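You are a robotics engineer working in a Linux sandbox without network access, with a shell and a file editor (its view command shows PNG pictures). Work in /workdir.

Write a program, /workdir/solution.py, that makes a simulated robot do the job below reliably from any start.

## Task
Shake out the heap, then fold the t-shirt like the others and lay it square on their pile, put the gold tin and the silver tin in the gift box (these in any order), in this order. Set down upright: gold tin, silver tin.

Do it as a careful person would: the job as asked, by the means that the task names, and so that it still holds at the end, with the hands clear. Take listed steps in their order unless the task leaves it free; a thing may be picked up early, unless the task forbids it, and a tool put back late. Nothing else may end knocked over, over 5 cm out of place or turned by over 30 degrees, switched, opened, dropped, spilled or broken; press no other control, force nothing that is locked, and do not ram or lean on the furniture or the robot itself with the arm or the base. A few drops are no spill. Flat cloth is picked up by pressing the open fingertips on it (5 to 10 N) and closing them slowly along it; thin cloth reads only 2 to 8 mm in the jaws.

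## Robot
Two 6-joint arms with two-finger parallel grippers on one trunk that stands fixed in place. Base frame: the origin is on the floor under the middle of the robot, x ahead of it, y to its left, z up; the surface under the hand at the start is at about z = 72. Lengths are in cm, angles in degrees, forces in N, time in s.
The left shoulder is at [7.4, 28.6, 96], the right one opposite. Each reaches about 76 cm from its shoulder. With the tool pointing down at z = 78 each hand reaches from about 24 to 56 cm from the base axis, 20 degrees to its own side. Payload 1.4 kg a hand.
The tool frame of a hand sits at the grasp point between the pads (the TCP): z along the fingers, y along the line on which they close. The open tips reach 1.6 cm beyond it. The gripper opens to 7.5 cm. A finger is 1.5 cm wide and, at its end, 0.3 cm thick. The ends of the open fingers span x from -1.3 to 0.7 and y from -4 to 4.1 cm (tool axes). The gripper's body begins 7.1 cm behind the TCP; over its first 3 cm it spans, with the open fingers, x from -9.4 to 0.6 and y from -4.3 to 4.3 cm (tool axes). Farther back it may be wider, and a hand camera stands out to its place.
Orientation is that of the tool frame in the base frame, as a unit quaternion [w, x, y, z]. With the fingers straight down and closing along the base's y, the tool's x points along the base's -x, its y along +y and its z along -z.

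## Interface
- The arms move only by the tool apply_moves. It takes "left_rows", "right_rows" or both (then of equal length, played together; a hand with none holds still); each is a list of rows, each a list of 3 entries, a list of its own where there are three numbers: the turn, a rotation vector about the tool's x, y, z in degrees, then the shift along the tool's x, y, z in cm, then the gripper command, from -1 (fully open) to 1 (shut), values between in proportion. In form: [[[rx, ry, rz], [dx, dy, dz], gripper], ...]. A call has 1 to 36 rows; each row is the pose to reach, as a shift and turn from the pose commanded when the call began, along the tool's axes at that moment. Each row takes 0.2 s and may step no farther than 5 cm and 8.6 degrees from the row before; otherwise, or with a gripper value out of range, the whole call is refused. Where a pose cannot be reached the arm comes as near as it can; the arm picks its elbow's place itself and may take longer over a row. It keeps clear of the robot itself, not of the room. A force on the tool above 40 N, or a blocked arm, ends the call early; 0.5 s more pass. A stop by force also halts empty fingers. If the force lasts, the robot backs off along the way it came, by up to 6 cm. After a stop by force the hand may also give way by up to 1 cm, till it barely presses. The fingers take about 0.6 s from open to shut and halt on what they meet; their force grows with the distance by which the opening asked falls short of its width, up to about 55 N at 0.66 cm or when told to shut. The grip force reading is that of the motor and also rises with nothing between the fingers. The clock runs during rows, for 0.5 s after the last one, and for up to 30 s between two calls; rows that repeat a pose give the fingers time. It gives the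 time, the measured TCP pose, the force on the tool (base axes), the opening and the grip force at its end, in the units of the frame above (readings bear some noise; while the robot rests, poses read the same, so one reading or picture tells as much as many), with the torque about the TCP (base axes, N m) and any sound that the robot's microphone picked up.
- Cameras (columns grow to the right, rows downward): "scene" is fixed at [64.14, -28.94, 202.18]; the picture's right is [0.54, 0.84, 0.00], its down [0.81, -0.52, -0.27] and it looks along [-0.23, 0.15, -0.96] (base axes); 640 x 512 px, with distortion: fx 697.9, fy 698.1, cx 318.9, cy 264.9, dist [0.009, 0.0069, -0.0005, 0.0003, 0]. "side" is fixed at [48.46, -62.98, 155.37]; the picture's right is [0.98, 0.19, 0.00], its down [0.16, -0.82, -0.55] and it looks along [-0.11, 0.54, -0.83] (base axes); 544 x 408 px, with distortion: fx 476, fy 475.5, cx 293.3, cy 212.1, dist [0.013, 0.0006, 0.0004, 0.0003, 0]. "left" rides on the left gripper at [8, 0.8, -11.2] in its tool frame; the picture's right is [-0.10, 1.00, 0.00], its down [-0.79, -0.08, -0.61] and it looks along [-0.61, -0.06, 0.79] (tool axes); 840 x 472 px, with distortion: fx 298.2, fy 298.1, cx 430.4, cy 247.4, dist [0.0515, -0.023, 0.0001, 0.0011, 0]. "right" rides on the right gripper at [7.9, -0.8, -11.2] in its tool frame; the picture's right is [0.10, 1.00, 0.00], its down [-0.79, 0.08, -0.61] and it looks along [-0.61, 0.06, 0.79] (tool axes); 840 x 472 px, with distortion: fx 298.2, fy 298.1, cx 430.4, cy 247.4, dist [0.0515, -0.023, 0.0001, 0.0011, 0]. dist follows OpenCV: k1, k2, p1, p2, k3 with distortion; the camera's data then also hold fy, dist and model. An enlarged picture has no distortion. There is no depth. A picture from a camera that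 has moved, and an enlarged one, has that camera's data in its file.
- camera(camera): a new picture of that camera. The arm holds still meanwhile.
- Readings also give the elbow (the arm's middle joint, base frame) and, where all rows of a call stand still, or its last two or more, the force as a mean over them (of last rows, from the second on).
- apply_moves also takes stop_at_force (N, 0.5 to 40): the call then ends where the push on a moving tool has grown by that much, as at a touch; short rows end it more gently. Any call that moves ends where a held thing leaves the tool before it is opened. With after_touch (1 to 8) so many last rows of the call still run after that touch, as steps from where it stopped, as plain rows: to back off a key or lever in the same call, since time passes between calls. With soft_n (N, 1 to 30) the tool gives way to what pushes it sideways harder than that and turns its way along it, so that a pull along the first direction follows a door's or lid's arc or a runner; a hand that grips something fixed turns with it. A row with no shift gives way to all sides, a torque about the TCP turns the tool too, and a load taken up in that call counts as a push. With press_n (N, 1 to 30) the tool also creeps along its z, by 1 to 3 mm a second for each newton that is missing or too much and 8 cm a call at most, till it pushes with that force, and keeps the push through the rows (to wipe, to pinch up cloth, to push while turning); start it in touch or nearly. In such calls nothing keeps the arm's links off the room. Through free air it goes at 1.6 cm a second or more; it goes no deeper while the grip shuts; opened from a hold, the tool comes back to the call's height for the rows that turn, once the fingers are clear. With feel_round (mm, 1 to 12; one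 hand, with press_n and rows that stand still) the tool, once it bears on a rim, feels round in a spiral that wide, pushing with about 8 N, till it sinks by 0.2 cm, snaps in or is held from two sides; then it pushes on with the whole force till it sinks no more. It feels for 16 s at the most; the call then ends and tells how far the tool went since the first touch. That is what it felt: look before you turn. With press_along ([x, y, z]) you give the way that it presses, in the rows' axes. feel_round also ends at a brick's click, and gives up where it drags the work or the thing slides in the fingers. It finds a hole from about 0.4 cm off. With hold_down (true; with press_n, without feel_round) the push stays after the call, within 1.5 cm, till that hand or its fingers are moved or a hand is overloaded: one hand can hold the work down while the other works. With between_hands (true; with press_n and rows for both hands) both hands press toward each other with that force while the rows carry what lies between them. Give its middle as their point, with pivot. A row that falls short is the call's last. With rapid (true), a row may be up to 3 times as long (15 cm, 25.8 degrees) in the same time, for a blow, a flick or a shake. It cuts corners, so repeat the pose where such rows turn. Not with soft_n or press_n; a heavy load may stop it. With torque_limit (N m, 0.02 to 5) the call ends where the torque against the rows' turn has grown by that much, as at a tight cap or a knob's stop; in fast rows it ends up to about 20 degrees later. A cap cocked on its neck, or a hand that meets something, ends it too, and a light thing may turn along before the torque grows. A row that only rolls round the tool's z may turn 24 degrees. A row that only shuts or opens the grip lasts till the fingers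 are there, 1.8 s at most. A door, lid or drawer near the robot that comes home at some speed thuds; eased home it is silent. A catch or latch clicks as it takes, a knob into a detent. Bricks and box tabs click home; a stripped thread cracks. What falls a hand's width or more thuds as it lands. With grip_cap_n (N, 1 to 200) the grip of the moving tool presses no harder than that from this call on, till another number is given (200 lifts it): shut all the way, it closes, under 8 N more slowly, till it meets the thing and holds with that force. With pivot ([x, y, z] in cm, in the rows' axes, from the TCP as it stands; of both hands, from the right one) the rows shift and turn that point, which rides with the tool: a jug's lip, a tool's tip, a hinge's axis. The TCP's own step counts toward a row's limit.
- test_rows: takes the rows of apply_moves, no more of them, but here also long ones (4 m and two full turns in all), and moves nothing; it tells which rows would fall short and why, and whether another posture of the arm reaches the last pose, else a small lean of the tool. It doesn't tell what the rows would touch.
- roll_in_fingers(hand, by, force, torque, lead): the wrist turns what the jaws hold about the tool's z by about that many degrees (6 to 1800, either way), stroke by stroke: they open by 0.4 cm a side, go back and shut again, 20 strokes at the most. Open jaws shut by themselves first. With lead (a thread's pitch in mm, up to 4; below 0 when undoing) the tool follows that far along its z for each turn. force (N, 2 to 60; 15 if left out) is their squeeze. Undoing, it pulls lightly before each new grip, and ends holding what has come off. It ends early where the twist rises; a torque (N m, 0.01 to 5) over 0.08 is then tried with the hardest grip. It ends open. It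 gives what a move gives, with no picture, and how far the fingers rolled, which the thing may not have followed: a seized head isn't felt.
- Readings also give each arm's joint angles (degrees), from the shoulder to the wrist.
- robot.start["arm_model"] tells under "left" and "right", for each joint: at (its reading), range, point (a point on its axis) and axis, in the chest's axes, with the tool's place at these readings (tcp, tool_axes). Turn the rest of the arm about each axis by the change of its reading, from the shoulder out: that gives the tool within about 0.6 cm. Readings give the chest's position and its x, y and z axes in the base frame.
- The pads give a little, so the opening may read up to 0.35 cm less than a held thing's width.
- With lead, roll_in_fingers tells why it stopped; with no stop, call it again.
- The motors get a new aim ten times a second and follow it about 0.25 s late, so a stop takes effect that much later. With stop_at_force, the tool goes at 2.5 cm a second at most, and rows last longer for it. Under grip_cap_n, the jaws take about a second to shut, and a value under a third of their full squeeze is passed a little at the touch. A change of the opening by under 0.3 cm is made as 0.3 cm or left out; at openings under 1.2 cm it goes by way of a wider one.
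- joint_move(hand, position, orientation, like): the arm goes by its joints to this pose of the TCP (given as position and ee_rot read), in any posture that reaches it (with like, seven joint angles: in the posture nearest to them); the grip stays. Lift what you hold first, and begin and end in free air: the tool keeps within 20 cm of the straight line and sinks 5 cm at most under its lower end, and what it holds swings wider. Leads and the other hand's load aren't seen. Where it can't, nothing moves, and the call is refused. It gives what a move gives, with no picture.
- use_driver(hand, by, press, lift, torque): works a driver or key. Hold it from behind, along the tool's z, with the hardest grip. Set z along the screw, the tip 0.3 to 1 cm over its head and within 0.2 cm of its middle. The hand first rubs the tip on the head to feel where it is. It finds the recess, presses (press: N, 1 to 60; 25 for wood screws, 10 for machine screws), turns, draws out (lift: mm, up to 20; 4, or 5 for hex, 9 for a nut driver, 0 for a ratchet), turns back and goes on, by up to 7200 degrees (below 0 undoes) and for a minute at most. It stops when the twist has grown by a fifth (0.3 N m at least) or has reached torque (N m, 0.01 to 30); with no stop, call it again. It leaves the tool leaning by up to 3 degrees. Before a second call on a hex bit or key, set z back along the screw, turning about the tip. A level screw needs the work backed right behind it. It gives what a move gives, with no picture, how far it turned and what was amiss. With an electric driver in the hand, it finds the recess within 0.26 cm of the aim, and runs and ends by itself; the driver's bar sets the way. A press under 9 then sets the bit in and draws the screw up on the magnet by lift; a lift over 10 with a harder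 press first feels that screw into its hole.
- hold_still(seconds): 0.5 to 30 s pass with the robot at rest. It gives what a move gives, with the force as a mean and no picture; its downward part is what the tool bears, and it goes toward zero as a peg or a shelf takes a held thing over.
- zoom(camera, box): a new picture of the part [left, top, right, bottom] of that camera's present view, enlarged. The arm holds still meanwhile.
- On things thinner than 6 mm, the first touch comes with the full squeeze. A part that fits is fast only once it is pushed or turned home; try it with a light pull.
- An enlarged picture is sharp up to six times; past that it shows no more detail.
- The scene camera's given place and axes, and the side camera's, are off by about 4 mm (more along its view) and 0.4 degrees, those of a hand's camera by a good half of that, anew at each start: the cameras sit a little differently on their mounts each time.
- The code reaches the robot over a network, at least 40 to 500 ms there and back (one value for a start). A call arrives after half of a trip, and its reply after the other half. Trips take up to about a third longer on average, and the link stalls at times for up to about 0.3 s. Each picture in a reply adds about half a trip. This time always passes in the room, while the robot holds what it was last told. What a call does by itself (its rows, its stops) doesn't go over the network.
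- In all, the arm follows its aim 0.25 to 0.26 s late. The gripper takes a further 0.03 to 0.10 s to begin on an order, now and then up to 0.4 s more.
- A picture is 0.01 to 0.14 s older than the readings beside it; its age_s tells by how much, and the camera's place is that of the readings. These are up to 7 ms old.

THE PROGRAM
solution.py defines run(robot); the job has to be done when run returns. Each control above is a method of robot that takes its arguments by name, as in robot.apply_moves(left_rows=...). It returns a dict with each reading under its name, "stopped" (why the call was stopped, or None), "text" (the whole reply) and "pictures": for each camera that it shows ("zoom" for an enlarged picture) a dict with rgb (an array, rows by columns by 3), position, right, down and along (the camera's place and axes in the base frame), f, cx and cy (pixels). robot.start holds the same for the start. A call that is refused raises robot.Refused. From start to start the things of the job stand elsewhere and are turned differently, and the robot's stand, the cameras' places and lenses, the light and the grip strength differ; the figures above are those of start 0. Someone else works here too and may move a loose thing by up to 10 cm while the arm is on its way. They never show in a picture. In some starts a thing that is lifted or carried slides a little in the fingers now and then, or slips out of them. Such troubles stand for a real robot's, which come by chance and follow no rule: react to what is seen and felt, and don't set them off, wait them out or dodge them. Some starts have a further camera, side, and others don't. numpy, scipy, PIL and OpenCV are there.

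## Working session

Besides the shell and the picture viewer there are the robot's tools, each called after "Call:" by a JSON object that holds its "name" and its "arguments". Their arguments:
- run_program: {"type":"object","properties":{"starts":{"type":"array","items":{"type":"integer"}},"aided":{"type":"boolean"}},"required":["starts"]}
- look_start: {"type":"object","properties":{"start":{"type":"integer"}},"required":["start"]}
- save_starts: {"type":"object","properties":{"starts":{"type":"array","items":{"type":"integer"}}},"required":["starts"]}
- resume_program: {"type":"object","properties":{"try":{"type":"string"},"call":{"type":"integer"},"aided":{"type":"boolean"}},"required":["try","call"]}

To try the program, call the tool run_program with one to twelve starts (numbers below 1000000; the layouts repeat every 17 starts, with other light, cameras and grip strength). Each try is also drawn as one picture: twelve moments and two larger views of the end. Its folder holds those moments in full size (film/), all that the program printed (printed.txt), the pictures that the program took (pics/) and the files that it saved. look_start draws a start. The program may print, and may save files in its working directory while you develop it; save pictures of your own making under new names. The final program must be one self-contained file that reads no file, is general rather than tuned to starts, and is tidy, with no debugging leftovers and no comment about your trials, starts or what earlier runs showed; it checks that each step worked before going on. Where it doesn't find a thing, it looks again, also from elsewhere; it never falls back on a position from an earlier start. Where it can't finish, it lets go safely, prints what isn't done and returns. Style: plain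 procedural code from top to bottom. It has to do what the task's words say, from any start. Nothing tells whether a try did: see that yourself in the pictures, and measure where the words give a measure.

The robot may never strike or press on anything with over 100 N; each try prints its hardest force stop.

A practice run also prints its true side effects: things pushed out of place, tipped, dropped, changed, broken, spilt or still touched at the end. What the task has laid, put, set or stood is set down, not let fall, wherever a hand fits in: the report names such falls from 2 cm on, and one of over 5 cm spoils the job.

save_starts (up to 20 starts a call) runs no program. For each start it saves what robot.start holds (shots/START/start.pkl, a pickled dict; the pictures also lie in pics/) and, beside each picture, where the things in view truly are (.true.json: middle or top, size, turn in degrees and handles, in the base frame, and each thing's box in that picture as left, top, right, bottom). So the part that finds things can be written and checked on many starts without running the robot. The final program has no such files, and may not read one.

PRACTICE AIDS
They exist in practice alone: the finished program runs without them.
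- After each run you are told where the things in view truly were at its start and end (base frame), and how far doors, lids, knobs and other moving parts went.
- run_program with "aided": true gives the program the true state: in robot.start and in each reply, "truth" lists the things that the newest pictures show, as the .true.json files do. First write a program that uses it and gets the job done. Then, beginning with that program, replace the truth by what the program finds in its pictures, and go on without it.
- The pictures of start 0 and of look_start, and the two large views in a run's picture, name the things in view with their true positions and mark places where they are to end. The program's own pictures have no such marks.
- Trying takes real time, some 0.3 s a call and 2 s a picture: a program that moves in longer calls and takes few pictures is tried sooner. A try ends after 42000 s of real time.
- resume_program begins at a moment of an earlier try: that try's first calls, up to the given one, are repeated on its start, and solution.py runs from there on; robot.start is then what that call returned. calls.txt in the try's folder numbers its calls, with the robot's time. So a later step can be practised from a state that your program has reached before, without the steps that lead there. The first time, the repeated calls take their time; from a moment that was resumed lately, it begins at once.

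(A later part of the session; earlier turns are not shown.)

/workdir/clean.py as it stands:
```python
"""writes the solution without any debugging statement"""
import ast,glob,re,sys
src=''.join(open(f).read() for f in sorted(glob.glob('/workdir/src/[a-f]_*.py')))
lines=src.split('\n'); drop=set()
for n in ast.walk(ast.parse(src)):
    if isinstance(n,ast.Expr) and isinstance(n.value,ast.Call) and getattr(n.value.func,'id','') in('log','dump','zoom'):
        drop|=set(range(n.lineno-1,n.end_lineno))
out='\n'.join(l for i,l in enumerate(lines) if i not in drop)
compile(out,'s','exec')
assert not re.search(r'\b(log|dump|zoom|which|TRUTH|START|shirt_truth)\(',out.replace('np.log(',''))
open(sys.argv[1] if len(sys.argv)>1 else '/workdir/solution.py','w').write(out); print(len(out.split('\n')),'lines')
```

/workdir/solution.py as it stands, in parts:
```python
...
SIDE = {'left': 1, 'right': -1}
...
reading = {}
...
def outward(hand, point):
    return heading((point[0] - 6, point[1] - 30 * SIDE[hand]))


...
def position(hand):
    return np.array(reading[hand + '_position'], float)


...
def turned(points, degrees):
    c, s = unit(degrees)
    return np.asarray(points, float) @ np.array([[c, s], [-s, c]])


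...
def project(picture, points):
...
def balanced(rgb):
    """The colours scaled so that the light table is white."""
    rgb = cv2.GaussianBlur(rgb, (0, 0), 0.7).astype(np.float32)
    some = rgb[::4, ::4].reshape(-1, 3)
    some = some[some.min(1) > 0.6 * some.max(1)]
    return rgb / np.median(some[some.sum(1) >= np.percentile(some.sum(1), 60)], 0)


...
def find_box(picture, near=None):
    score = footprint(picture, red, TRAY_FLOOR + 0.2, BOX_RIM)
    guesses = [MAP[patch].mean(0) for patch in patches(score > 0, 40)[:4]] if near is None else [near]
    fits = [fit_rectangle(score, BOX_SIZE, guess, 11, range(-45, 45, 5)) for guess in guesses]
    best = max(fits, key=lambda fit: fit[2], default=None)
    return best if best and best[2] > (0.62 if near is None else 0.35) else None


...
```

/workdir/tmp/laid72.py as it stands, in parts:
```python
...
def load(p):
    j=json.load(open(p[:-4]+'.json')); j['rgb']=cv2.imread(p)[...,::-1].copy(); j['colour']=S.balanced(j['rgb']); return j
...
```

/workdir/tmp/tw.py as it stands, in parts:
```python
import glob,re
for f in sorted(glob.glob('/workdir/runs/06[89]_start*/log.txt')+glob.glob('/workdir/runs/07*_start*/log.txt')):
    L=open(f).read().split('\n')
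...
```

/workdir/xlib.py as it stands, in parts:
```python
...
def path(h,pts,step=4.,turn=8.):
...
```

Call:
{"name": "run_program", "arguments": {"starts": [187,188,189,190,192,193,194,196,197,198], "aided": true}}

```text
start 187: the program ran to its end; ended at 75 s after 34 calls; force stops 0; side effects: none; picture: runs/073_start187/film.png
truly, at the start (base frame, cm): teal promo t-shirt middle [53.8, -41.2, 75.5], its own corners (two of the hem, then the upper outer ends) [[59.9, -38.7, 72.1], [54.8, -43.4, 72.1], [43.0, -40.1, 72.1], [51.4, -37.2, 72.1]], the middle of its top edge [52.3, -39.0, 79.7], 17% lying open; gold tin middle [42.5, 0.9, 75.3], turned -113.0 degrees; gift box top [53.4, -7.9, 72.8], turned -113.0 degrees; silver tin middle [39.6, -5.9, 75.3], turned -113.0 degrees; barcode reader clear key middle [36.6, 23.8, 76.3], slid to -0.0 (shut 0.0, open 0.2); barcode reader power key middle [38.0, 26.2, 76.3], slid to -0.0 (shut 0.0, open 0.2); barcode reader middle [39.0, 24.0, 74.2], turned -30.0 degrees; gift tray middle [47.9, -5.5, 72.5], turned -113.0 degrees; gift box middle [53.4, -7.9, 74.9], turned -113.0 degrees
truly, at the end (base frame, cm): teal promo t-shirt middle [53.8, -41.2, 75.5], its own corners (two of the hem, then the upper outer ends) [[59.9, -38.7, 72.1], [54.8, -43.4, 72.1], [43.0, -40.1, 72.1], [51.4, -37.2, 72.1]], the middle of its top edge [52.3, -39.0, 79.7], 17% lying open; gold tin middle [58.6, -7.2, 75.7], turned -132.0 degrees; gift box top [54.3, -8.3, 72.8], turned -114.0 degrees; silver tin middle [53.3, -9.3, 75.7], turned -124.0 degrees; barcode reader power key middle [38.0, 26.2, 76.3], slid to -0.0 (shut 0.0, open 0.2); barcode reader clear key middle [36.6, 23.8, 76.3],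 slid to -0.0 (shut 0.0, open 0.2); barcode reader middle [39.0, 24.0, 74.2], turned -30.0 degrees; strawberry wafer pack middle [57.0, 38.5, 73.1], turned -86.0 degrees
truly, parts that move: barcode reader clear key slides from 0 (shut) to 2 (open) mm: -0 at the start, -0 to -0 on the way, -0 at the end; barcode reader power key slides from 0 (shut) to 2 (open) mm: -0 at the start, -0 to -0 on the way, -0 at the end

start 188: the program ran to its end; ended at 85 s after 43 calls; force stops 0; side effects: none; picture: runs/073_start188/film.png
truly, at the start (base frame, cm): teal promo t-shirt middle [45.2, -38.9, 75.5], its own corners (two of the hem, then the upper outer ends) [[39.1, -41.4, 72.1], [44.2, -36.6, 72.1], [56.0, -39.9, 72.1], [47.5, -42.8, 72.1]], the middle of its top edge [46.7, -41.1, 79.6], 17% lying open; gold tin middle [34.0, 5.5, 75.3], turned -102.0 degrees; gift box top [46.5, -1.0, 72.8], turned -102.0 degrees; silver tin middle [32.5, -1.8, 75.3], turned -102.0 degrees; gift tray middle [40.6, 0.3, 72.5], turned -102.0 degrees; gift box middle [46.5, -1.0, 74.9], turned -102.0 degrees; barcode reader clear key middle [31.6, 28.8, 76.3], slid to -0.0 (shut 0.0, open 0.2); barcode reader middle [34.0, 29.0, 74.2], turned -30.0 degrees; barcode reader power key middle [33.0, 31.2, 76.3], slid to -0.0 (shut 0.0, open 0.2)
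truly, at the end (base frame, cm): teal promo t-shirt middle [45.2, -38.9, 75.5], its own corners (two of the hem, then the upper outer ends) [[39.1, -41.4, 72.1], [44.2, -36.6, 72.1], [56.0, -39.9, 72.1], [47.5, -42.8, 72.1]], the middle of its top edge [46.7, -41.1, 79.6], 17% lying open; gold tin middle [48.5, 1.2, 75.7], turned -118.0 degrees; gift box top [46.5, -1.0, 72.8], turned -102.0 degrees; silver tin middle [43.1, -2.3, 75.7], turned -70.0 degrees; barcode reader power key middle [33.0, 31.2, 76.3], slid to -0.0 (shut 0.0, open 0.2); barcode reader clear key middle [31.6, 28.8, 76.3], slid to -0.0 (shut 0.0, open 0.2); barcode reader middle [34.0, 29.0, 74.2], turned -30.0 degrees; strawberry wafer pack middle [52.0, 43.5, 73.1], turned -86.0 degrees; folded teal t-shirt middle [45.2, -72.7, 77.8], turned -89.0 degrees; folded teal t-shirt middle [45.9, -72.1, 75.7], turned -88.0 degrees; folded teal t-shirt middle [45.0, -72.9, 73.6], turned -91.0 degrees; t-shirt board middle [45.2, -72.8, 72.3], turned -89.0 degrees
truly, parts that move: barcode reader clear key slides from 0 (shut) to 2 (open) mm: -0 at the start, -0 to -0 on the way, -0 at the end; barcode reader power key slides from 0 (shut) to 2 (open) mm: -0 at the start, -0 to -0 on the way, -0 at the end

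start 189: the program ran to its end; ended at 67 s after 32 calls; force stops 0; side effects: none; picture: runs/073_start189/film.png
truly, at the start (base frame, cm): teal promo t-shirt middle [46.3, -32.1, 75.6], its own corners (two of the hem, then the upper outer ends) [[45.9, -39.5, 72.2], [44.2, -30.9, 74.0], [56.4, -30.6, 72.1], [38.6, -37.5, 72.1]], the middle of its top edge [51.1, -22.8, 72.3], 17% lying open; gold tin middle [34.3, 10.2, 75.3], turned -102.0 degrees; gift box top [46.7, 3.7, 72.8], turned -102.0 degrees; silver tin middle [32.7, 3.0, 75.3], turned -102.0 degrees; gift tray middle [40.9, 5.0, 72.5], turned -102.0 degrees; gift box middle [46.7, 3.7, 74.9], turned -102.0 degrees; barcode reader clear key middle [31.6, 33.8, 76.3], slid to -0.0 (shut 0.0, open 0.2); barcode reader power key middle [33.0, 36.2, 76.3], slid to -0.0 (shut 0.0, open 0.2); barcode reader middle [34.0, 34.0, 74.2], turned -30.0 degrees
truly, at the end (base frame, cm): teal promo t-shirt middle [46.3, -32.1, 75.6], its own corners (two of the hem, then the upper outer ends) [[45.9, -39.5, 72.2], [44.2, -30.9, 74.0], [56.4, -30.6, 72.1], [38.6, -37.5, 72.1]], the middle of its top edge [51.1, -22.8, 72.3], 17% lying open; gold tin middle [43.6, 3.4, 75.7], turned -73.0 degrees; gift box top [46.7, 3.7, 72.8], turned -102.0 degrees; silver tin middle [49.2, 3.4, 75.7], turned -89.0 degrees; barcode reader power key middle [33.0, 36.2, 76.3], slid to -0.0 (shut 0.0, open 0.2); barcode reader clear key middle [31.6, 33.8, 76.3], slid to -0.0 (shut 0.0, open 0.2); barcode reader middle [34.0, 34.0, 74.2], turned -30.0 degrees; folded teal t-shirt middle [46.0, -60.1, 77.8], turned -111.0 degrees; folded teal t-shirt middle [46.5, -59.9, 75.7], turned -110.0 degrees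; folded teal t-shirt middle [45.8, -60.1, 73.6], turned -113.0 degrees; t-shirt board middle [46.0, -60.2, 72.3], turned -111.0 degrees; strawberry wafer pack middle [52.0, 48.5, 73.1], turned -86.0 degrees
truly, parts that move: barcode reader clear key slides from 0 (shut) to 2 (open) mm: -0 at the start, -0 to -0 on the way, -0 at the end; barcode reader power key slides from 0 (shut) to 2 (open) mm: -0 at the start, -0 to -0 on the way, -0 at the end

start 190: the program ran to its end; ended at 70 s after 34 calls; force stops 0; side effects: none; picture: runs/073_start190/film.png
truly, at the start (base frame, cm): teal promo t-shirt middle [45.2, -33.9, 75.5], its own corners (two of the hem, then the upper outer ends) [[39.1, -36.4, 72.1], [44.2, -31.6, 72.1], [56.0, -34.9, 72.1], [47.5, -37.8, 72.1]], the middle of its top edge [46.7, -36.1, 79.6], 17% lying open; gold tin middle [33.2, 9.6, 75.3], turned -88.0 degrees; gift box top [46.8, 6.4, 72.8], turned -88.0 degrees; silver tin middle [33.4, 2.2, 75.3], turned -88.0 degrees; barcode reader power key middle [33.0, 36.2, 76.3], slid to -0.0 (shut 0.0, open 0.2); barcode reader clear key middle [31.6, 33.8, 76.3], slid to -0.0 (shut 0.0, open 0.2); barcode reader middle [34.0, 34.0, 74.2], turned -30.0 degrees; strawberry wafer pack middle [52.0, 48.5, 73.1], turned -86.0 degrees; gift tray middle [40.8, 6.2, 72.5], turned -88.0 degrees; gift box middle [46.8, 6.4, 74.9], turned -88.0 degrees
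truly, at the end (base frame, cm): teal promo t-shirt middle [45.2, -33.9, 75.5], its own corners (two of the hem, then the upper outer ends) [[39.1, -36.4, 72.1], [44.2, -31.6, 72.1], [56.0, -34.9, 72.1], [47.5, -37.8, 72.1]], the middle of its top edge [46.7, -36.1, 79.6], 17% lying open; gold tin middle [50.5, 4.1, 75.7], turned -59.0 degrees; gift box top [46.8, 6.4, 72.8], turned -88.0 degrees; silver tin middle [45.3, 7.2, 75.7], turned -73.0 degrees; barcode reader power key middle [33.0, 36.2, 76.3], slid to -0.0 (shut 0.0, open 0.2); barcode reader clear key middle [31.6, 33.8, 76.3], slid to -0.0 (shut 0.0, open 0.2); barcode reader middle [34.0, 34.0, 74.2], turned -30.0 degrees; folded teal t-shirt middle [41.5, -69.0, 77.8], turned -98.0 degrees; folded teal t-shirt middle [42.0, -69.1, 75.7], turned -97.0 degrees; folded teal t-shirt middle [41.4, -69.8, 73.6], turned -100.0 degrees; t-shirt board middle [41.5, -69.1, 72.3], turned -98.0 degrees; strawberry wafer pack middle [52.0, 48.5, 73.1], turned -86.0 degrees
truly, parts that move: barcode reader power key slides from 0 (shut) to 2 (open) mm: -0 at the start, -0 to -0 on the way, -0 at the end; barcode reader clear key slides from 0 (shut) to 2 (open) mm: -0 at the start, -0 to -0 on the way, -0 at the end

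start 192: the program ran to its end; ended at 62 s after 32 calls; force stops 0; side effects: none; picture: runs/073_start192/film.png
truly, at the start (base frame, cm): teal promo t-shirt middle [50.2, -28.9, 75.5], its own corners (two of the hem, then the upper outer ends) [[44.1, -31.4, 72.1], [49.2, -26.6, 72.1], [61.0, -29.9, 72.1], [52.5, -32.8, 72.1]], the middle of its top edge [51.7, -31.1, 79.6], 17% lying open; gold tin middle [39.6, 11.5, 75.3], turned -79.0 degrees; gift box top [53.5, 10.4, 72.8], turned -79.0 degrees; silver tin middle [41.0, 4.3, 75.3], turned -79.0 degrees; barcode reader clear key middle [36.6, 38.8, 76.3], slid to -0.0 (shut 0.0, open 0.2); barcode reader power key middle [38.0, 41.2, 76.3], slid to -0.0 (shut 0.0, open 0.2); barcode reader middle [39.0, 39.0, 74.2], turned -30.0 degrees; strawberry wafer pack middle [57.0, 53.5, 73.1], turned -86.0 degrees; gift tray middle [47.6, 9.3, 72.5], turned -79.0 degrees; gift box middle [53.5, 10.4, 74.9], turned -79.0 degrees
truly, at the end (base frame, cm): teal promo t-shirt middle [50.2, -28.9, 75.5], its own corners (two of the hem, then the upper outer ends) [[44.1, -31.4, 72.1], [49.2, -26.6, 72.1], [61.0, -29.9, 72.1], [52.5, -32.8, 72.1]], the middle of its top edge [51.7, -31.1, 79.6], 17% lying open; gold tin middle [56.1, 9.7, 75.7], turned -53.0 degrees; gift box top [53.4, 10.4, 72.8], turned -79.0 degrees; silver tin middle [50.5, 11.7, 75.7], turned -64.0 degrees; barcode reader clear key middle [36.6, 38.8, 76.3], slid to -0.0 (shut 0.0, open 0.2); barcode reader power key middle [38.0, 41.2, 76.3], slid to -0.0 (shut 0.0, open 0.2); barcode reader middle [39.0, 39.0, 74.2], turned -30.0 degrees; folded teal t-shirt middle [52.3, -65.0, 77.8], turned -70.0 degrees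; folded teal t-shirt middle [52.7, -64.3, 75.7], turned -69.0 degrees; folded teal t-shirt middle [52.4, -64.8, 73.6], turned -71.0 degrees; t-shirt board middle [52.3, -65.0, 72.3], turned -70.0 degrees; strawberry wafer pack middle [57.0, 53.5, 73.1], turned -86.0 degrees
truly, parts that move: barcode reader clear key slides from 0 (shut) to 2 (open) mm: -0 at the start, -0 to -0 on the way, -0 at the end; barcode reader power key slides from 0 (shut) to 2 (open) mm: -0 at the start, -0 to -0 on the way, -0 at the end

start 193: the program ran to its end; ended at 71 s after 34 calls; force stops 0; side effects: none; picture: runs/073_start193/film.png
truly, at the start (base frame, cm): teal promo t-shirt middle [52.7, -37.9, 75.6], its own corners (two of the hem, then the upper outer ends) [[53.1, -30.6, 72.3], [54.8, -39.1, 74.0], [42.6, -39.5, 72.1], [60.4, -32.5, 72.1]], the middle of its top edge [47.9, -47.2, 72.3], 16% lying open; gold tin middle [36.8, 6.5, 75.3], turned -94.0 degrees; gift box top [50.0, 1.8, 72.8], turned -94.0 degrees; silver tin middle [36.3, -0.9, 75.3], turned -94.0 degrees; gift tray middle [44.1, 2.3, 72.5], turned -94.0 degrees; gift box middle [50.0, 1.8, 74.9], turned -94.0 degrees; barcode reader clear key middle [36.6, 28.8, 76.3], slid to -0.0 (shut 0.0, open 0.2); barcode reader middle [39.0, 29.0, 74.2], turned -30.0 degrees; barcode reader power key middle [38.0, 31.2, 76.3], slid to -0.0 (shut 0.0, open 0.2)
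truly, at the end (base frame, cm): teal promo t-shirt middle [52.7, -37.9, 75.6], its own corners (two of the hem, then the upper outer ends) [[53.1, -30.6, 72.3], [54.8, -39.1, 74.0], [42.6, -39.5, 72.1], [60.4, -32.5, 72.1]], the middle of its top edge [47.9, -47.2, 72.3], 16% lying open; gold tin middle [53.8, -0.7, 75.7], turned -67.0 degrees; gift box top [50.5, 1.9, 72.8], turned -93.0 degrees; silver tin middle [49.6, 2.4, 75.7], turned -82.0 degrees; barcode reader power key middle [38.0, 31.2, 76.3], slid to -0.0 (shut 0.0, open 0.2); barcode reader clear key middle [36.6, 28.8, 76.3], slid to -0.0 (shut 0.0, open 0.2); barcode reader middle [39.0, 29.0, 74.2], turned -30.0 degrees; folded teal t-shirt middle [49.8, -68.2, 77.8], turned -80.0 degrees; folded teal t-shirt middle [50.4, -67.1, 75.7], turned -79.0 degrees; folded teal t-shirt middle [50.0, -67.8, 73.6], turned -82.0 degrees; strawberry wafer pack middle [57.0, 43.5, 73.1], turned -86.0 degrees; t-shirt board middle [49.8, -68.3, 72.3], turned -80.0 degrees
truly, parts that move: barcode reader clear key slides from 0 (shut) to 2 (open) mm: -0 at the start, -0 to -0 on the way, -0 at the end; barcode reader power key slides from 0 (shut) to 2 (open) mm: -0 at the start, -0 to -0 on the way, -0 at the end

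start 194: the program ran to its end; ended at 90 s after 43 calls; force stops 0; side effects: none; picture: runs/073_start194/film.png
truly, at the start (base frame, cm): teal promo t-shirt middle [51.3, -42.1, 75.6], its own corners (two of the hem, then the upper outer ends) [[50.9, -49.5, 72.3], [49.2, -40.9, 74.0], [61.4, -40.6, 72.1], [43.6, -47.5, 72.1]], the middle of its top edge [56.1, -32.8, 72.3], 17% lying open; gold tin middle [41.4, -0.6, 75.3], turned -110.0 degrees; gift box top [52.9, -8.7, 72.8], turned -110.0 degrees; silver tin middle [38.9, -7.6, 75.3], turned -110.0 degrees; barcode reader power key middle [38.0, 26.2, 76.3], slid to -0.0 (shut 0.0, open 0.2); barcode reader clear key middle [36.6, 23.8, 76.3], slid to -0.0 (shut 0.0, open 0.2); barcode reader middle [39.0, 24.0, 74.2], turned -30.0 degrees; gift tray middle [47.2, -6.6, 72.5], turned -110.0 degrees; gift box middle [52.9, -8.7, 74.9], turned -110.0 degrees; strawberry wafer pack middle [57.0, 38.5, 73.1], turned -86.0 degrees
truly, at the end (base frame, cm): teal promo t-shirt middle [51.3, -42.1, 75.6], its own corners (two of the hem, then the upper outer ends) [[50.9, -49.5, 72.3], [49.2, -40.9, 74.0], [61.4, -40.6, 72.1], [43.6, -47.5, 72.1]], the middle of its top edge [56.1, -32.8, 72.3], 17% lying open; gold tin middle [57.1, -7.0, 75.7], turned -127.0 degrees; gift box top [53.1, -8.9, 72.8], turned -110.0 degrees; silver tin middle [49.7, -10.7, 76.1], turned -75.0 degrees; barcode reader power key middle [38.0, 26.2, 76.3], slid to -0.0 (shut 0.0, open 0.2); barcode reader clear key middle [36.6, 23.8, 76.3], slid to -0.0 (shut 0.0, open 0.2); barcode reader middle [39.0, 24.0, 74.2], turned -30.0 degrees; strawberry wafer pack middle [57.0, 38.5, 73.1], turned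 -86.0 degrees; folded teal t-shirt middle [48.1, -78.9, 77.8], turned -96.0 degrees; folded teal t-shirt middle [48.6, -78.8, 75.7], turned -95.0 degrees
truly, parts that move: barcode reader power key slides from 0 (shut) to 2 (open) mm: -0 at the start, -0 to -0 on the way, -0 at the end; barcode reader clear key slides from 0 (shut) to 2 (open) mm: -0 at the start, -0 to -0 on the way, -0 at the end

start 196: the program ran to its end; ended at 74 s after 34 calls; force stops 0; side effects: none; picture: runs/073_start196/film.png
truly, at the start (base frame, cm): teal promo t-shirt middle [40.2, -33.9, 75.5], its own corners (two of the hem, then the upper outer ends) [[34.1, -36.4, 72.1], [39.2, -31.6, 72.1], [51.0, -34.9, 72.1], [42.5, -37.8, 72.1]], the middle of its top edge [41.7, -36.1, 79.6], 17% lying open; gold tin middle [27.5, 11.6, 75.3], turned -81.0 degrees; gift box top [41.5, 10.0, 72.8], turned -81.0 degrees; silver tin middle [28.7, 4.3, 75.3], turned -81.0 degrees; gift tray middle [35.5, 9.1, 72.5], turned -81.0 degrees; gift box middle [41.5, 10.0, 74.9], turned -81.0 degrees; barcode reader clear key middle [26.6, 33.8, 76.3], slid to -0.0 (shut 0.0, open 0.2); barcode reader middle [29.0, 34.0, 74.2], turned -30.0 degrees; barcode reader power key middle [28.0, 36.2, 76.3], slid to -0.0 (shut 0.0, open 0.2)
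truly, at the end (base frame, cm): teal promo t-shirt middle [40.2, -33.9, 75.5], its own corners (two of the hem, then the upper outer ends) [[34.1, -36.4, 72.1], [39.2, -31.6, 72.1], [51.0, -34.9, 72.1], [42.5, -37.8, 72.1]], the middle of its top edge [41.7, -36.1, 79.6], 17% lying open; gold tin middle [45.0, 7.9, 75.7], turned -59.0 degrees; gift box top [41.5, 10.0, 72.8], turned -81.0 degrees; silver tin middle [39.7, 10.8, 75.7], turned -62.0 degrees; barcode reader power key middle [28.0, 36.2, 76.3], slid to -0.0 (shut 0.0, open 0.2); barcode reader clear key middle [26.6, 33.8, 76.3], slid to -0.0 (shut 0.0, open 0.2); barcode reader middle [29.0, 34.0, 74.2], turned -30.0 degrees; folded teal t-shirt middle [41.8, -69.1, 77.8], turned -111.0 degrees; strawberry wafer pack middle [47.0, 48.5, 73.1], turned -86.0 degrees; folded teal t-shirt middle [42.4, -69.0, 75.7], turned -110.0 degrees; folded teal t-shirt middle [41.6, -69.2, 73.6], turned -113.0 degrees; t-shirt board middle [41.8, -69.2, 72.3], turned -111.0 degrees; gift box middle [41.5, 10.0, 74.9], turned -81.0 degrees; gift tray middle [35.5, 9.1, 72.5], turned -81.0 degrees
truly, parts that move: barcode reader clear key slides from 0 (shut) to 2 (open) mm: -0 at the start, -0 to -0 on the way, -0 at the end; barcode reader power key slides from 0 (shut) to 2 (open) mm: -0 at the start, -0 to -0 on the way, -0 at the end

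start 197: the program ran to its end; ended at 118 s after 53 calls; force stops 0; side effects: none; picture: runs/073_start197/film.png
truly, at the start (base frame, cm): teal promo t-shirt middle [52.7, -37.9, 75.6], its own corners (two of the hem, then the upper outer ends) [[53.1, -30.6, 72.3], [54.8, -39.1, 74.0], [42.6, -39.5, 72.1], [60.4, -32.5, 72.1]], the middle of its top edge [47.9, -47.2, 72.3], 16% lying open; gold tin middle [37.2, 4.4, 75.3], turned -83.0 degrees; gift box top [51.1, 2.5, 72.8], turned -83.0 degrees; silver tin middle [38.1, -2.9, 75.3], turned -83.0 degrees; barcode reader power key middle [38.0, 31.2, 76.3], slid to -0.0 (shut 0.0, open 0.2); barcode reader clear key middle [36.6, 28.8, 76.3], slid to -0.0 (shut 0.0, open 0.2); barcode reader middle [39.0, 29.0, 74.2], turned -30.0 degrees; strawberry wafer pack middle [57.0, 43.5, 73.1], turned -86.0 degrees; gift tray middle [45.1, 1.7, 72.5], turned -83.0 degrees
truly, at the end (base frame, cm): teal promo t-shirt middle [52.7, -37.9, 75.6], its own corners (two of the hem, then the upper outer ends) [[53.1, -30.6, 72.3], [54.8, -39.1, 74.0], [42.6, -39.5, 72.1], [60.4, -32.5, 72.1]], the middle of its top edge [47.9, -47.2, 72.3], 16% lying open; gold tin middle [54.3, 1.1, 75.7], turned -66.0 degrees; gift box top [51.9, 2.6, 72.8], turned -83.0 degrees; silver tin middle [49.4, 4.0, 75.7], turned -69.0 degrees; barcode reader middle [39.0, 29.0, 74.2], turned -30.0 degrees; folded teal t-shirt middle [50.6, -68.4, 77.8], turned -75.0 degrees; folded teal t-shirt middle [51.1, -67.3, 75.7], turned -74.0 degrees; folded teal t-shirt middle [50.8, -68.0, 73.6], turned -76.0 degrees; t-shirt board middle [50.6, -68.5, 72.3], turned -75.0 degrees
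truly, parts that move: barcode reader power key slides from 0 (shut) to 2 (open) mm: -0 at the start, -0 to -0 on the way, -0 at the end; barcode reader clear key slides from 0 (shut) to 2 (open) mm: -0 at the start, -0 to -0 on the way, -0 at the end

start 198: the program ran to its end; ended at 58 s after 32 calls; force stops 0; side effects: none; picture: runs/073_start198/film.png
truly, at the start (base frame, cm): teal promo t-shirt middle [56.3, -47.1, 75.6], its own corners (two of the hem, then the upper outer ends) [[55.9, -54.5, 72.3], [54.2, -45.9, 74.0], [66.4, -45.6, 72.1], [48.6, -52.5, 72.1]], the middle of its top edge [61.1, -37.8, 72.3], 17% lying open; gold tin middle [42.8, -5.8, 75.3], turned -90.0 degrees; gift box top [56.3, -9.4, 72.8], turned -90.0 degrees; silver tin middle [42.8, -13.2, 75.3], turned -90.0 degrees; barcode reader clear key middle [41.6, 18.8, 76.3], slid to -0.0 (shut 0.0, open 0.2); barcode reader power key middle [43.0, 21.2, 76.3], slid to -0.0 (shut 0.0, open 0.2); barcode reader middle [44.0, 19.0, 74.2], turned -30.0 degrees; gift tray middle [50.3, -9.5, 72.5], turned -90.0 degrees; gift box middle [56.3, -9.4, 74.9], turned -90.0 degrees
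truly, at the end (base frame, cm): teal promo t-shirt middle [56.3, -47.1, 75.6], its own corners (two of the hem, then the upper outer ends) [[55.9, -54.5, 72.3], [54.2, -45.9, 74.0], [66.4, -45.6, 72.1], [48.6, -52.5, 72.1]], the middle of its top edge [61.1, -37.8, 72.3], 17% lying open; gold tin middle [58.9, -9.0, 75.7], turned -100.0 degrees; gift box top [56.3, -9.4, 72.8], turned -90.0 degrees; silver tin middle [53.7, -10.7, 75.7], turned -92.0 degrees; barcode reader power key middle [43.0, 21.2, 76.3], slid to -0.0 (shut 0.0, open 0.2); barcode reader clear key middle [41.6, 18.8, 76.3], slid to -0.0 (shut 0.0, open 0.2); barcode reader middle [44.0, 19.0, 74.2], turned -30.0 degrees
truly, parts that move: barcode reader clear key slides from 0 (shut) to 2 (open) mm: -0 at the start, -0 to -0 on the way, -0 at the end; barcode reader power key slides from 0 (shut) to 2 (open) mm: -0 at the start, -0 to -0 on the way, -0 at the end
```

```bash
cd /workdir && python3 clean.py; grep -H ONPILE runs/069*/log.txt runs/070*/log.txt | sed 's/\/log.txt//' | awk '{print $1, $(NF-1), $NF}'; tail -17 runs/073_start194/log.txt | cut -c1-170; echo; tail -34 runs/073_start197/log.txt | cut -c1-150; python3 - <<'E'
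import cv2,glob,numpy as np,json
import solution as S
ps=sorted(glob.glob('runs/073_start194/pics/*.png'))[-5:]
ims=[]
for p in [q for q in ps if 'scene' not in q]+[ps[-1]]:
    im=cv2.imread(p)
    if 'scene' in p:
        u,v=S.project(json.load(open(p[:-4]+'.json')),np.array([52,-9,75.])).astype(int); im=im[v-56:v+56,u-100:u+100]
    ims.append(cv2.resize(im,(700,393),interpolation=cv2.INTER_CUBIC))
cv2.imwrite('tmp/m194.png',np.vstack(ims))
E
```

```text
1791 lines
runs/069_start154:ONPILE 0.0 0.02
runs/069_start156:ONPILE 0.0 0.01
runs/069_start157:ONPILE 0.0 0.03
runs/069_start158:ONPILE 0.0 0.04
runs/069_start159:ONPILE 0.0 0.03
runs/069_start167:ONPILE 0.0 0.02
runs/070_start170:ONPILE 0.0 0.04
runs/070_start172:ONPILE 0.0 0.02
runs/070_start177:ONPILE 0.0 0.04
runs/070_start178:ONPILE 0.0 0.06
runs/070_start178:ONPILE 1.56 0.14
runs/070_start179:ONPILE 0.0 0.02
runs/070_start180:ONPILE 0.88 0.05
runs/070_start181:ONPILE 0.0 0.03
runs/070_start182:ONPILE 0.0 0.02
runs/070_start183:ONPILE 0.0 0.06
runs/070_start183:ONPILE 0.88 0.25
runs/070_start185:ONPILE 0.0 0.02
31 take_tin<carry_tin t=62/88 r 43.2,-4.8,82.1,-16,15,0 e-0.0,-0.2,1.0 1° F0,1,0 w7.50
32 take_tin<carry_tin right
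tin silver 0.49 [45.4, -4.1]
33 take_tin<carry_tin t=64/91 r 45.4,-4.1,76.6,-16,15,0 e-0.0,0.3,0.2 1° F0,0,0 w6.81
34 take_tin<carry_tin t=66/93 r 45.4,-3.8,76.8,-16,15,0 e-0.1,-0.1,-0.3 1° F-1,0,1 w3.98
35 carry_tin<put_tin_in_box t=69/96 r 49.0,-10.3,86.1,25,15,0 e-0.4,-0.7,-1.5 2° F0,-1,-2 w3.98
36 carry_tin<put_tin_in_box right
37 carry_tin<put_tin_in_box t=70/99 r 51.5,-10.0,85.7,25,15,0 e0.6,0.2,1.3 1° F-3,-1,-2 w3.98
38 carry_tin<put_tin_in_box t=72/102 r 51.0,-10.2,76.2,25,14,0 e-0.0,0.1,0.5 1° F1,-1,6 w3.97
39 leave_tin<carry_tin t=74/103 r 51.0,-10.2,76.6,25,14,0 e0.2,0.2,-0.1 0° F-0,-0,1 w5.36
40 leave_tin<carry_tin t=75/104 r 51.2,-10.0,84.5,25,14,0 e-0.4,-0.2,-1.9 1° F1,-1,-0 w5.36
41 park<leave_tin t=79/106 r 22.0,-54.0,100.0,-56,8,0 e0.2,0.4,0.8 0° F-1,2,-1 w5.36
42 raise_fallen_tin<put_tin_in_box scene [[51, -50, 72], [49, -41, 74], [61, -41, 72], [44, -48, 72]] neck [56.1, -32.8, 72.3] open 0.17
fallen? silver 0.53 None [48.5, -10.6]
43 locate_tin<put_tin_in_box scene [[51, -50, 72], [49, -41, 74], [61, -41, 72], [44, -48, 72]] neck [56.1, -32.8, 72.3] open 0.17
tin silver 0.59 [48.6, -10.8]
tin gold 0.77 [55.6, -7.2]

tin silver 0.82 [42.5, 1.8]
tin gold 0.81 [54.2, 1.2]
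30 reaches<<genexpr> test_rows
31 take_tin<carry_tin t=61/92 l 42.5,1.8,82.1,2,15,0 e0.3,-0.1,1.0 1° F1,-0,0 w7.30
32 take_tin<carry_tin left
tin silver 0.23 [39.1, 4.6]
33 take_tin<carry_tin t=64/94 l 39.1,4.6,76.6,2,15,0 e0.1,-0.1,-0.2 1° F-0,-0,1 w6.70
34 take_tin<carry_tin t=68/97 l 39.2,4.5,76.4,2,15,0 e0.0,0.0,-0.1 1° F0,-1,1 w0.00
35 leave_tin<carry_tin t=69/98 l 39.2,4.6,76.3,2,15,0 e-0.0,-0.0,-0.0 1° F-0,0,1 w5.40
36 leave_tin<carry_tin t=70/99 l 39.2,4.6,84.3,2,15,0 e-0.5,0.4,-1.3 1° F1,0,-0 w5.40
37 park<leave_tin t=74/101 l 26.0,42.0,100.0,31,6,0 e0.2,-0.3,0.8 0° F-1,-0,-1 w5.40
38 raise_fallen_tin<put_tin_in_box scene [[53, -31, 72], [55, -39, 74], [43, -40, 72], [60, -32, 72]] neck [47.9, -47.2, 72.3] open 0.16
fallen? silver 0.78 None [35.5, 3.8]
39 locate_tin<put_tin_in_box scene [[53, -31, 72], [55, -39, 74], [43, -40, 72], [60, -32, 72]] neck [47.9, -47.2, 72.3] open 0.16
tin silver 0.81 [35.5, 3.8]
tin gold 0.81 [54.2, 1.2]
40 reaches<<genexpr> test_rows
41 take_tin<carry_tin t=88/133 l 35.5,3.8,82.1,-42,14,0 e0.4,0.2,0.7 1° F0,-0,0 w7.30
42 take_tin<carry_tin left
tin silver 0.44 [35.0, 3.2]
43 take_tin<carry_tin t=91/136 l 35.0,3.2,76.6,-42,14,0 e0.0,-0.2,-0.2 1° F1,0,1 w6.80
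44 take_tin<carry_tin t=94/138 l 35.0,3.0,76.5,-42,14,0 e0.0,0.1,-0.2 1° F0,-0,3 w3.98
45 carry_tin<put_tin_in_box t=96/141 l 49.5,4.2,85.9,-31,14,0 e-0.5,-0.2,-0.1 1° F-4,1,-2 w3.98
46 carry_tin<put_tin_in_box left
47 carry_tin<put_tin_in_box t=98/143 l 49.2,3.7,85.5,-31,14,0 e0.1,0.1,-0.1 0° F-3,2,-0 w3.98
48 carry_tin<put_tin_in_box t=100/146 l 48.8,4.0,75.9,-31,13,0 e0.3,-0.1,0.7 1° F-3,1,2 w3.98
49 leave_tin<carry_tin t=102/148 l 49.1,3.9,76.7,-31,13,0 e-0.0,-0.1,0.1 1° F-0,0,-1 w5.40
50 leave_tin<carry_tin t=103/149 l 49.1,3.8,84.7,-31,13,0 e-0.4,0.4,-1.9 1° F-1,-1,-1 w5.40
51 park<leave_tin t=107/151 l 26.0,42.0,100.0,31,6,0 e0.2,0.1,0.3 1° F0,-1,-1 w5.40
52 raise_fallen_tin<put_tin_in_box scene [[53, -31, 72], [55, -39, 74], [43, -40, 72], [60, -32, 72]] neck [47.9, -47.2, 72.3] open 0.16
fallen? silver 0.84 None [49.4, 4.2]
53 locate_tin<put_tin_in_box scene [[53, -31, 72], [55, -39, 74], [43, -40, 72], [60, -32, 72]] neck [47.9, -47.2, 72.3] open 0.16
tin silver 0.85 [49.4, 4.2]
tin gold 0.82 [54.2, 1.2]
```

View /workdir/tmp/m194.png

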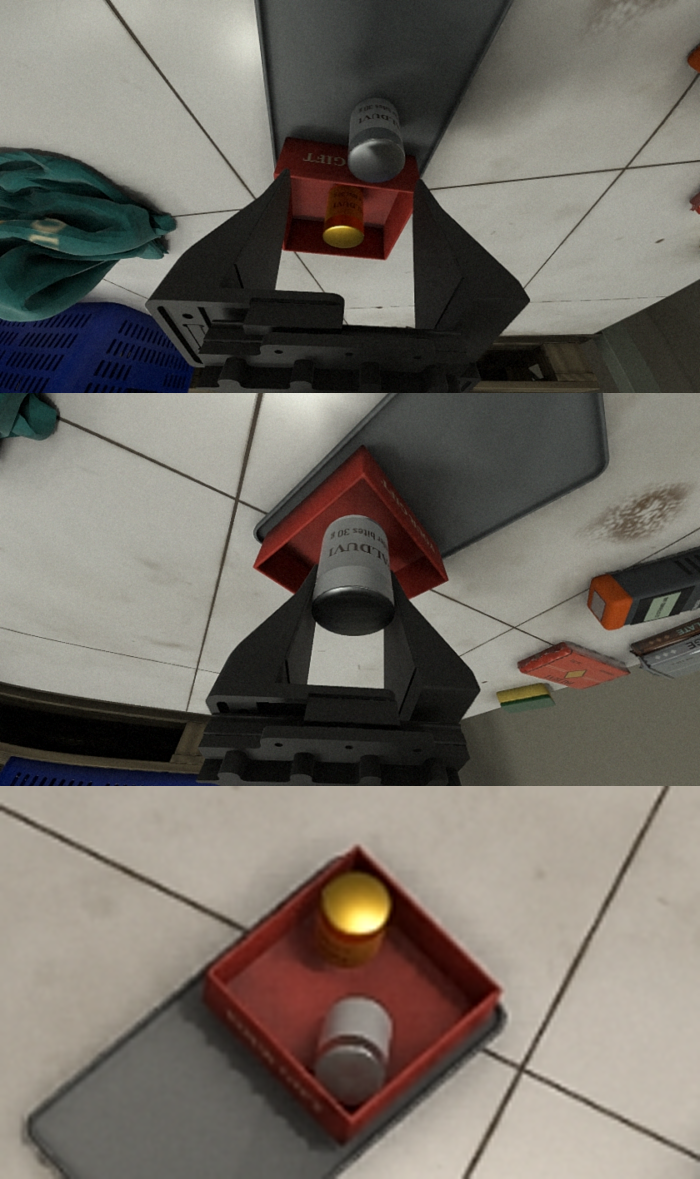

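```bash
cd /workdir && grep "tin gold" runs/073_start194/log.txt; python3 - <<'E'
import cv2,glob,numpy as np,json,os
import solution as S
T={'072':{187:(54.2,-5),188:(46.6,-.7),189:(46.8,3.6),190:(46,6.7),192:(52.8,11.3),194:(50.7,-5.6),196:(40.8,10.6),197:(50.5,2.5),198:(56.5,-8.3)},
'073':{187:(53.4,-7.9),188:(46.5,-1),189:(46.7,3.7),190:(46.8,6.4),192:(53.5,10.4),194:(53,-8.8),196:(41.5,10),197:(51.5,2.5),198:(56.3,-9.4)}}
for s in T['072']:
  for run in T:
    ps=sorted(glob.glob(f'runs/{run}_start{s}/pics/*.png'),key=lambda p:int(os.path.basename(p).split('_')[0]))
    cam=[os.path.basename(p)[:-4].split('_')[1] for p in ps]
    idx=[i for i in range(2,len(ps)-1) if cam[i] in S.HANDS and cam[i-1]==cam[i] and cam[i-2]=='scene' and cam[i+1]=='scene'][-2:]
    out=[]
    for i in idx:
        j=json.load(open(ps[i][:-4]+'.json')); h=cam[i]; j['colour']=S.balanced(cv2.imread(ps[i])[...,::-1].copy())
        sg=S.SIDE[h]; C=np.array([(-.1*sg,1,0),(-.79,-.08*sg,-.61),(-.61,-.06*sg,.79)])
        R=S.Rotation.from_matrix(np.array([j['right'],j['down'],j['along']]).T@C); q=R.as_quat()
        S.reading.update({h+'_ee_rot':[q[3],*q[:3]],h+'_position':np.array(j['position'])-R.apply((8,.8*sg,-11.2)),h+'_grip_width':4})
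        b=S.find_box(j,np.array(T[run][s]))
        out.append((h,round(S.position(h)[2],1),b and (S.turned(b[0]-T[run][s],-S.outward(h,b[0])).round(1).tolist(),round(b[2],2))))
    print(s,run,out)
E
```

```text
tin gold 0.69 [39.9, -0.9]
tin gold 0.7 [42.3, 0.6]
tin gold 0.71 [51.8, -8.9]
tin gold 0.72 [51.8, -8.9]
tin gold 0.74 [52.0, -9.0]
tin gold 0.77 [55.6, -7.2]
187 072 [('right', np.float64(82.9), ([0.9, 0.1], 0.37)), ('right', np.float64(83.3), ([0.9, 0.1], 0.41))]
187 073 [('right', np.float64(85.4), ([1.4, -0.7], 0.39)), ('right', np.float64(85.8), ([1.9, -0.9], 0.53))]
188 072 [('right', np.float64(83.1), None), ('right', np.float64(83.6), ([-0.6, 0.7], 0.52))]
188 073 [('right', np.float64(85.7), ([-0.7, 0.8], 0.36)), ('right', np.float64(85.5), ([-0.3, 0.5], 0.54))]
189 072 [('left', np.float64(83.7), ([0.0, -1.0], 0.45)), ('left', np.float64(84.0), ([-0.1, -0.5], 0.46))]
189 073 [('left', np.float64(85.7), ([-2.7, -2.5], 0.39)), ('left', np.float64(85.9), None)]
190 072 [('left', np.float64(83.2), ([-0.3, -0.4], 0.5)), ('left', np.float64(83.4), ([-0.5, -0.2], 0.6))]
190 073 [('left', np.float64(86.0), ([-0.4, -0.4], 0.47)), ('left', np.float64(85.8), ([-0.5, -0.2], 0.64))]
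192 072 [('left', np.float64(83.0), None), ('left', np.float64(82.8), ([-0.0, -0.1], 0.59))]
192 073 [('left', np.float64(85.5), ([-0.2, 0.6], 0.39)), ('left', np.float64(85.7), ([-0.0, 0.1], 0.58))]
194 072 [('right', np.float64(83.1), ([0.8, 0.3], 0.41)), ('right', np.float64(83.2), ([1.0, 0.1], 0.42))]
194 073 [('right', np.float64(85.7), None), ('right', np.float64(84.7), ([1.2, -0.5], 0.53))]
196 072 [('left', np.float64(84.0), ([-0.3, -0.6], 0.51)), ('left', np.float64(83.7), ([-0.1, -0.5], 0.59))]
196 073 [('left', np.float64(86.4), ([-0.3, -0.5], 0.55)), ('left', np.float64(86.0), ([-0.3, -0.5], 0.66))]
197 072 [('left', np.float64(83.2), ([-0.1, -0.3], 0.39)), ('left', np.float64(83.2), ([-0.1, -0.3], 0.53))]
197 073 [('left', np.float64(85.6), ([-0.3, -0.5], 0.35)), ('left', np.float64(85.8), ([0.3, -0.1], 0.54))]
198 072 [('right', np.float64(83.0), ([0.2, -0.8], 0.47)), ('right', np.float64(83.0), ([-0.1, -0.2], 0.64))]
198 073 [('right', np.float64(85.5), ([-0.1, -0.9], 0.45)), ('right', np.float64(85.8), ([-0.2, -0.3], 0.67))]
```

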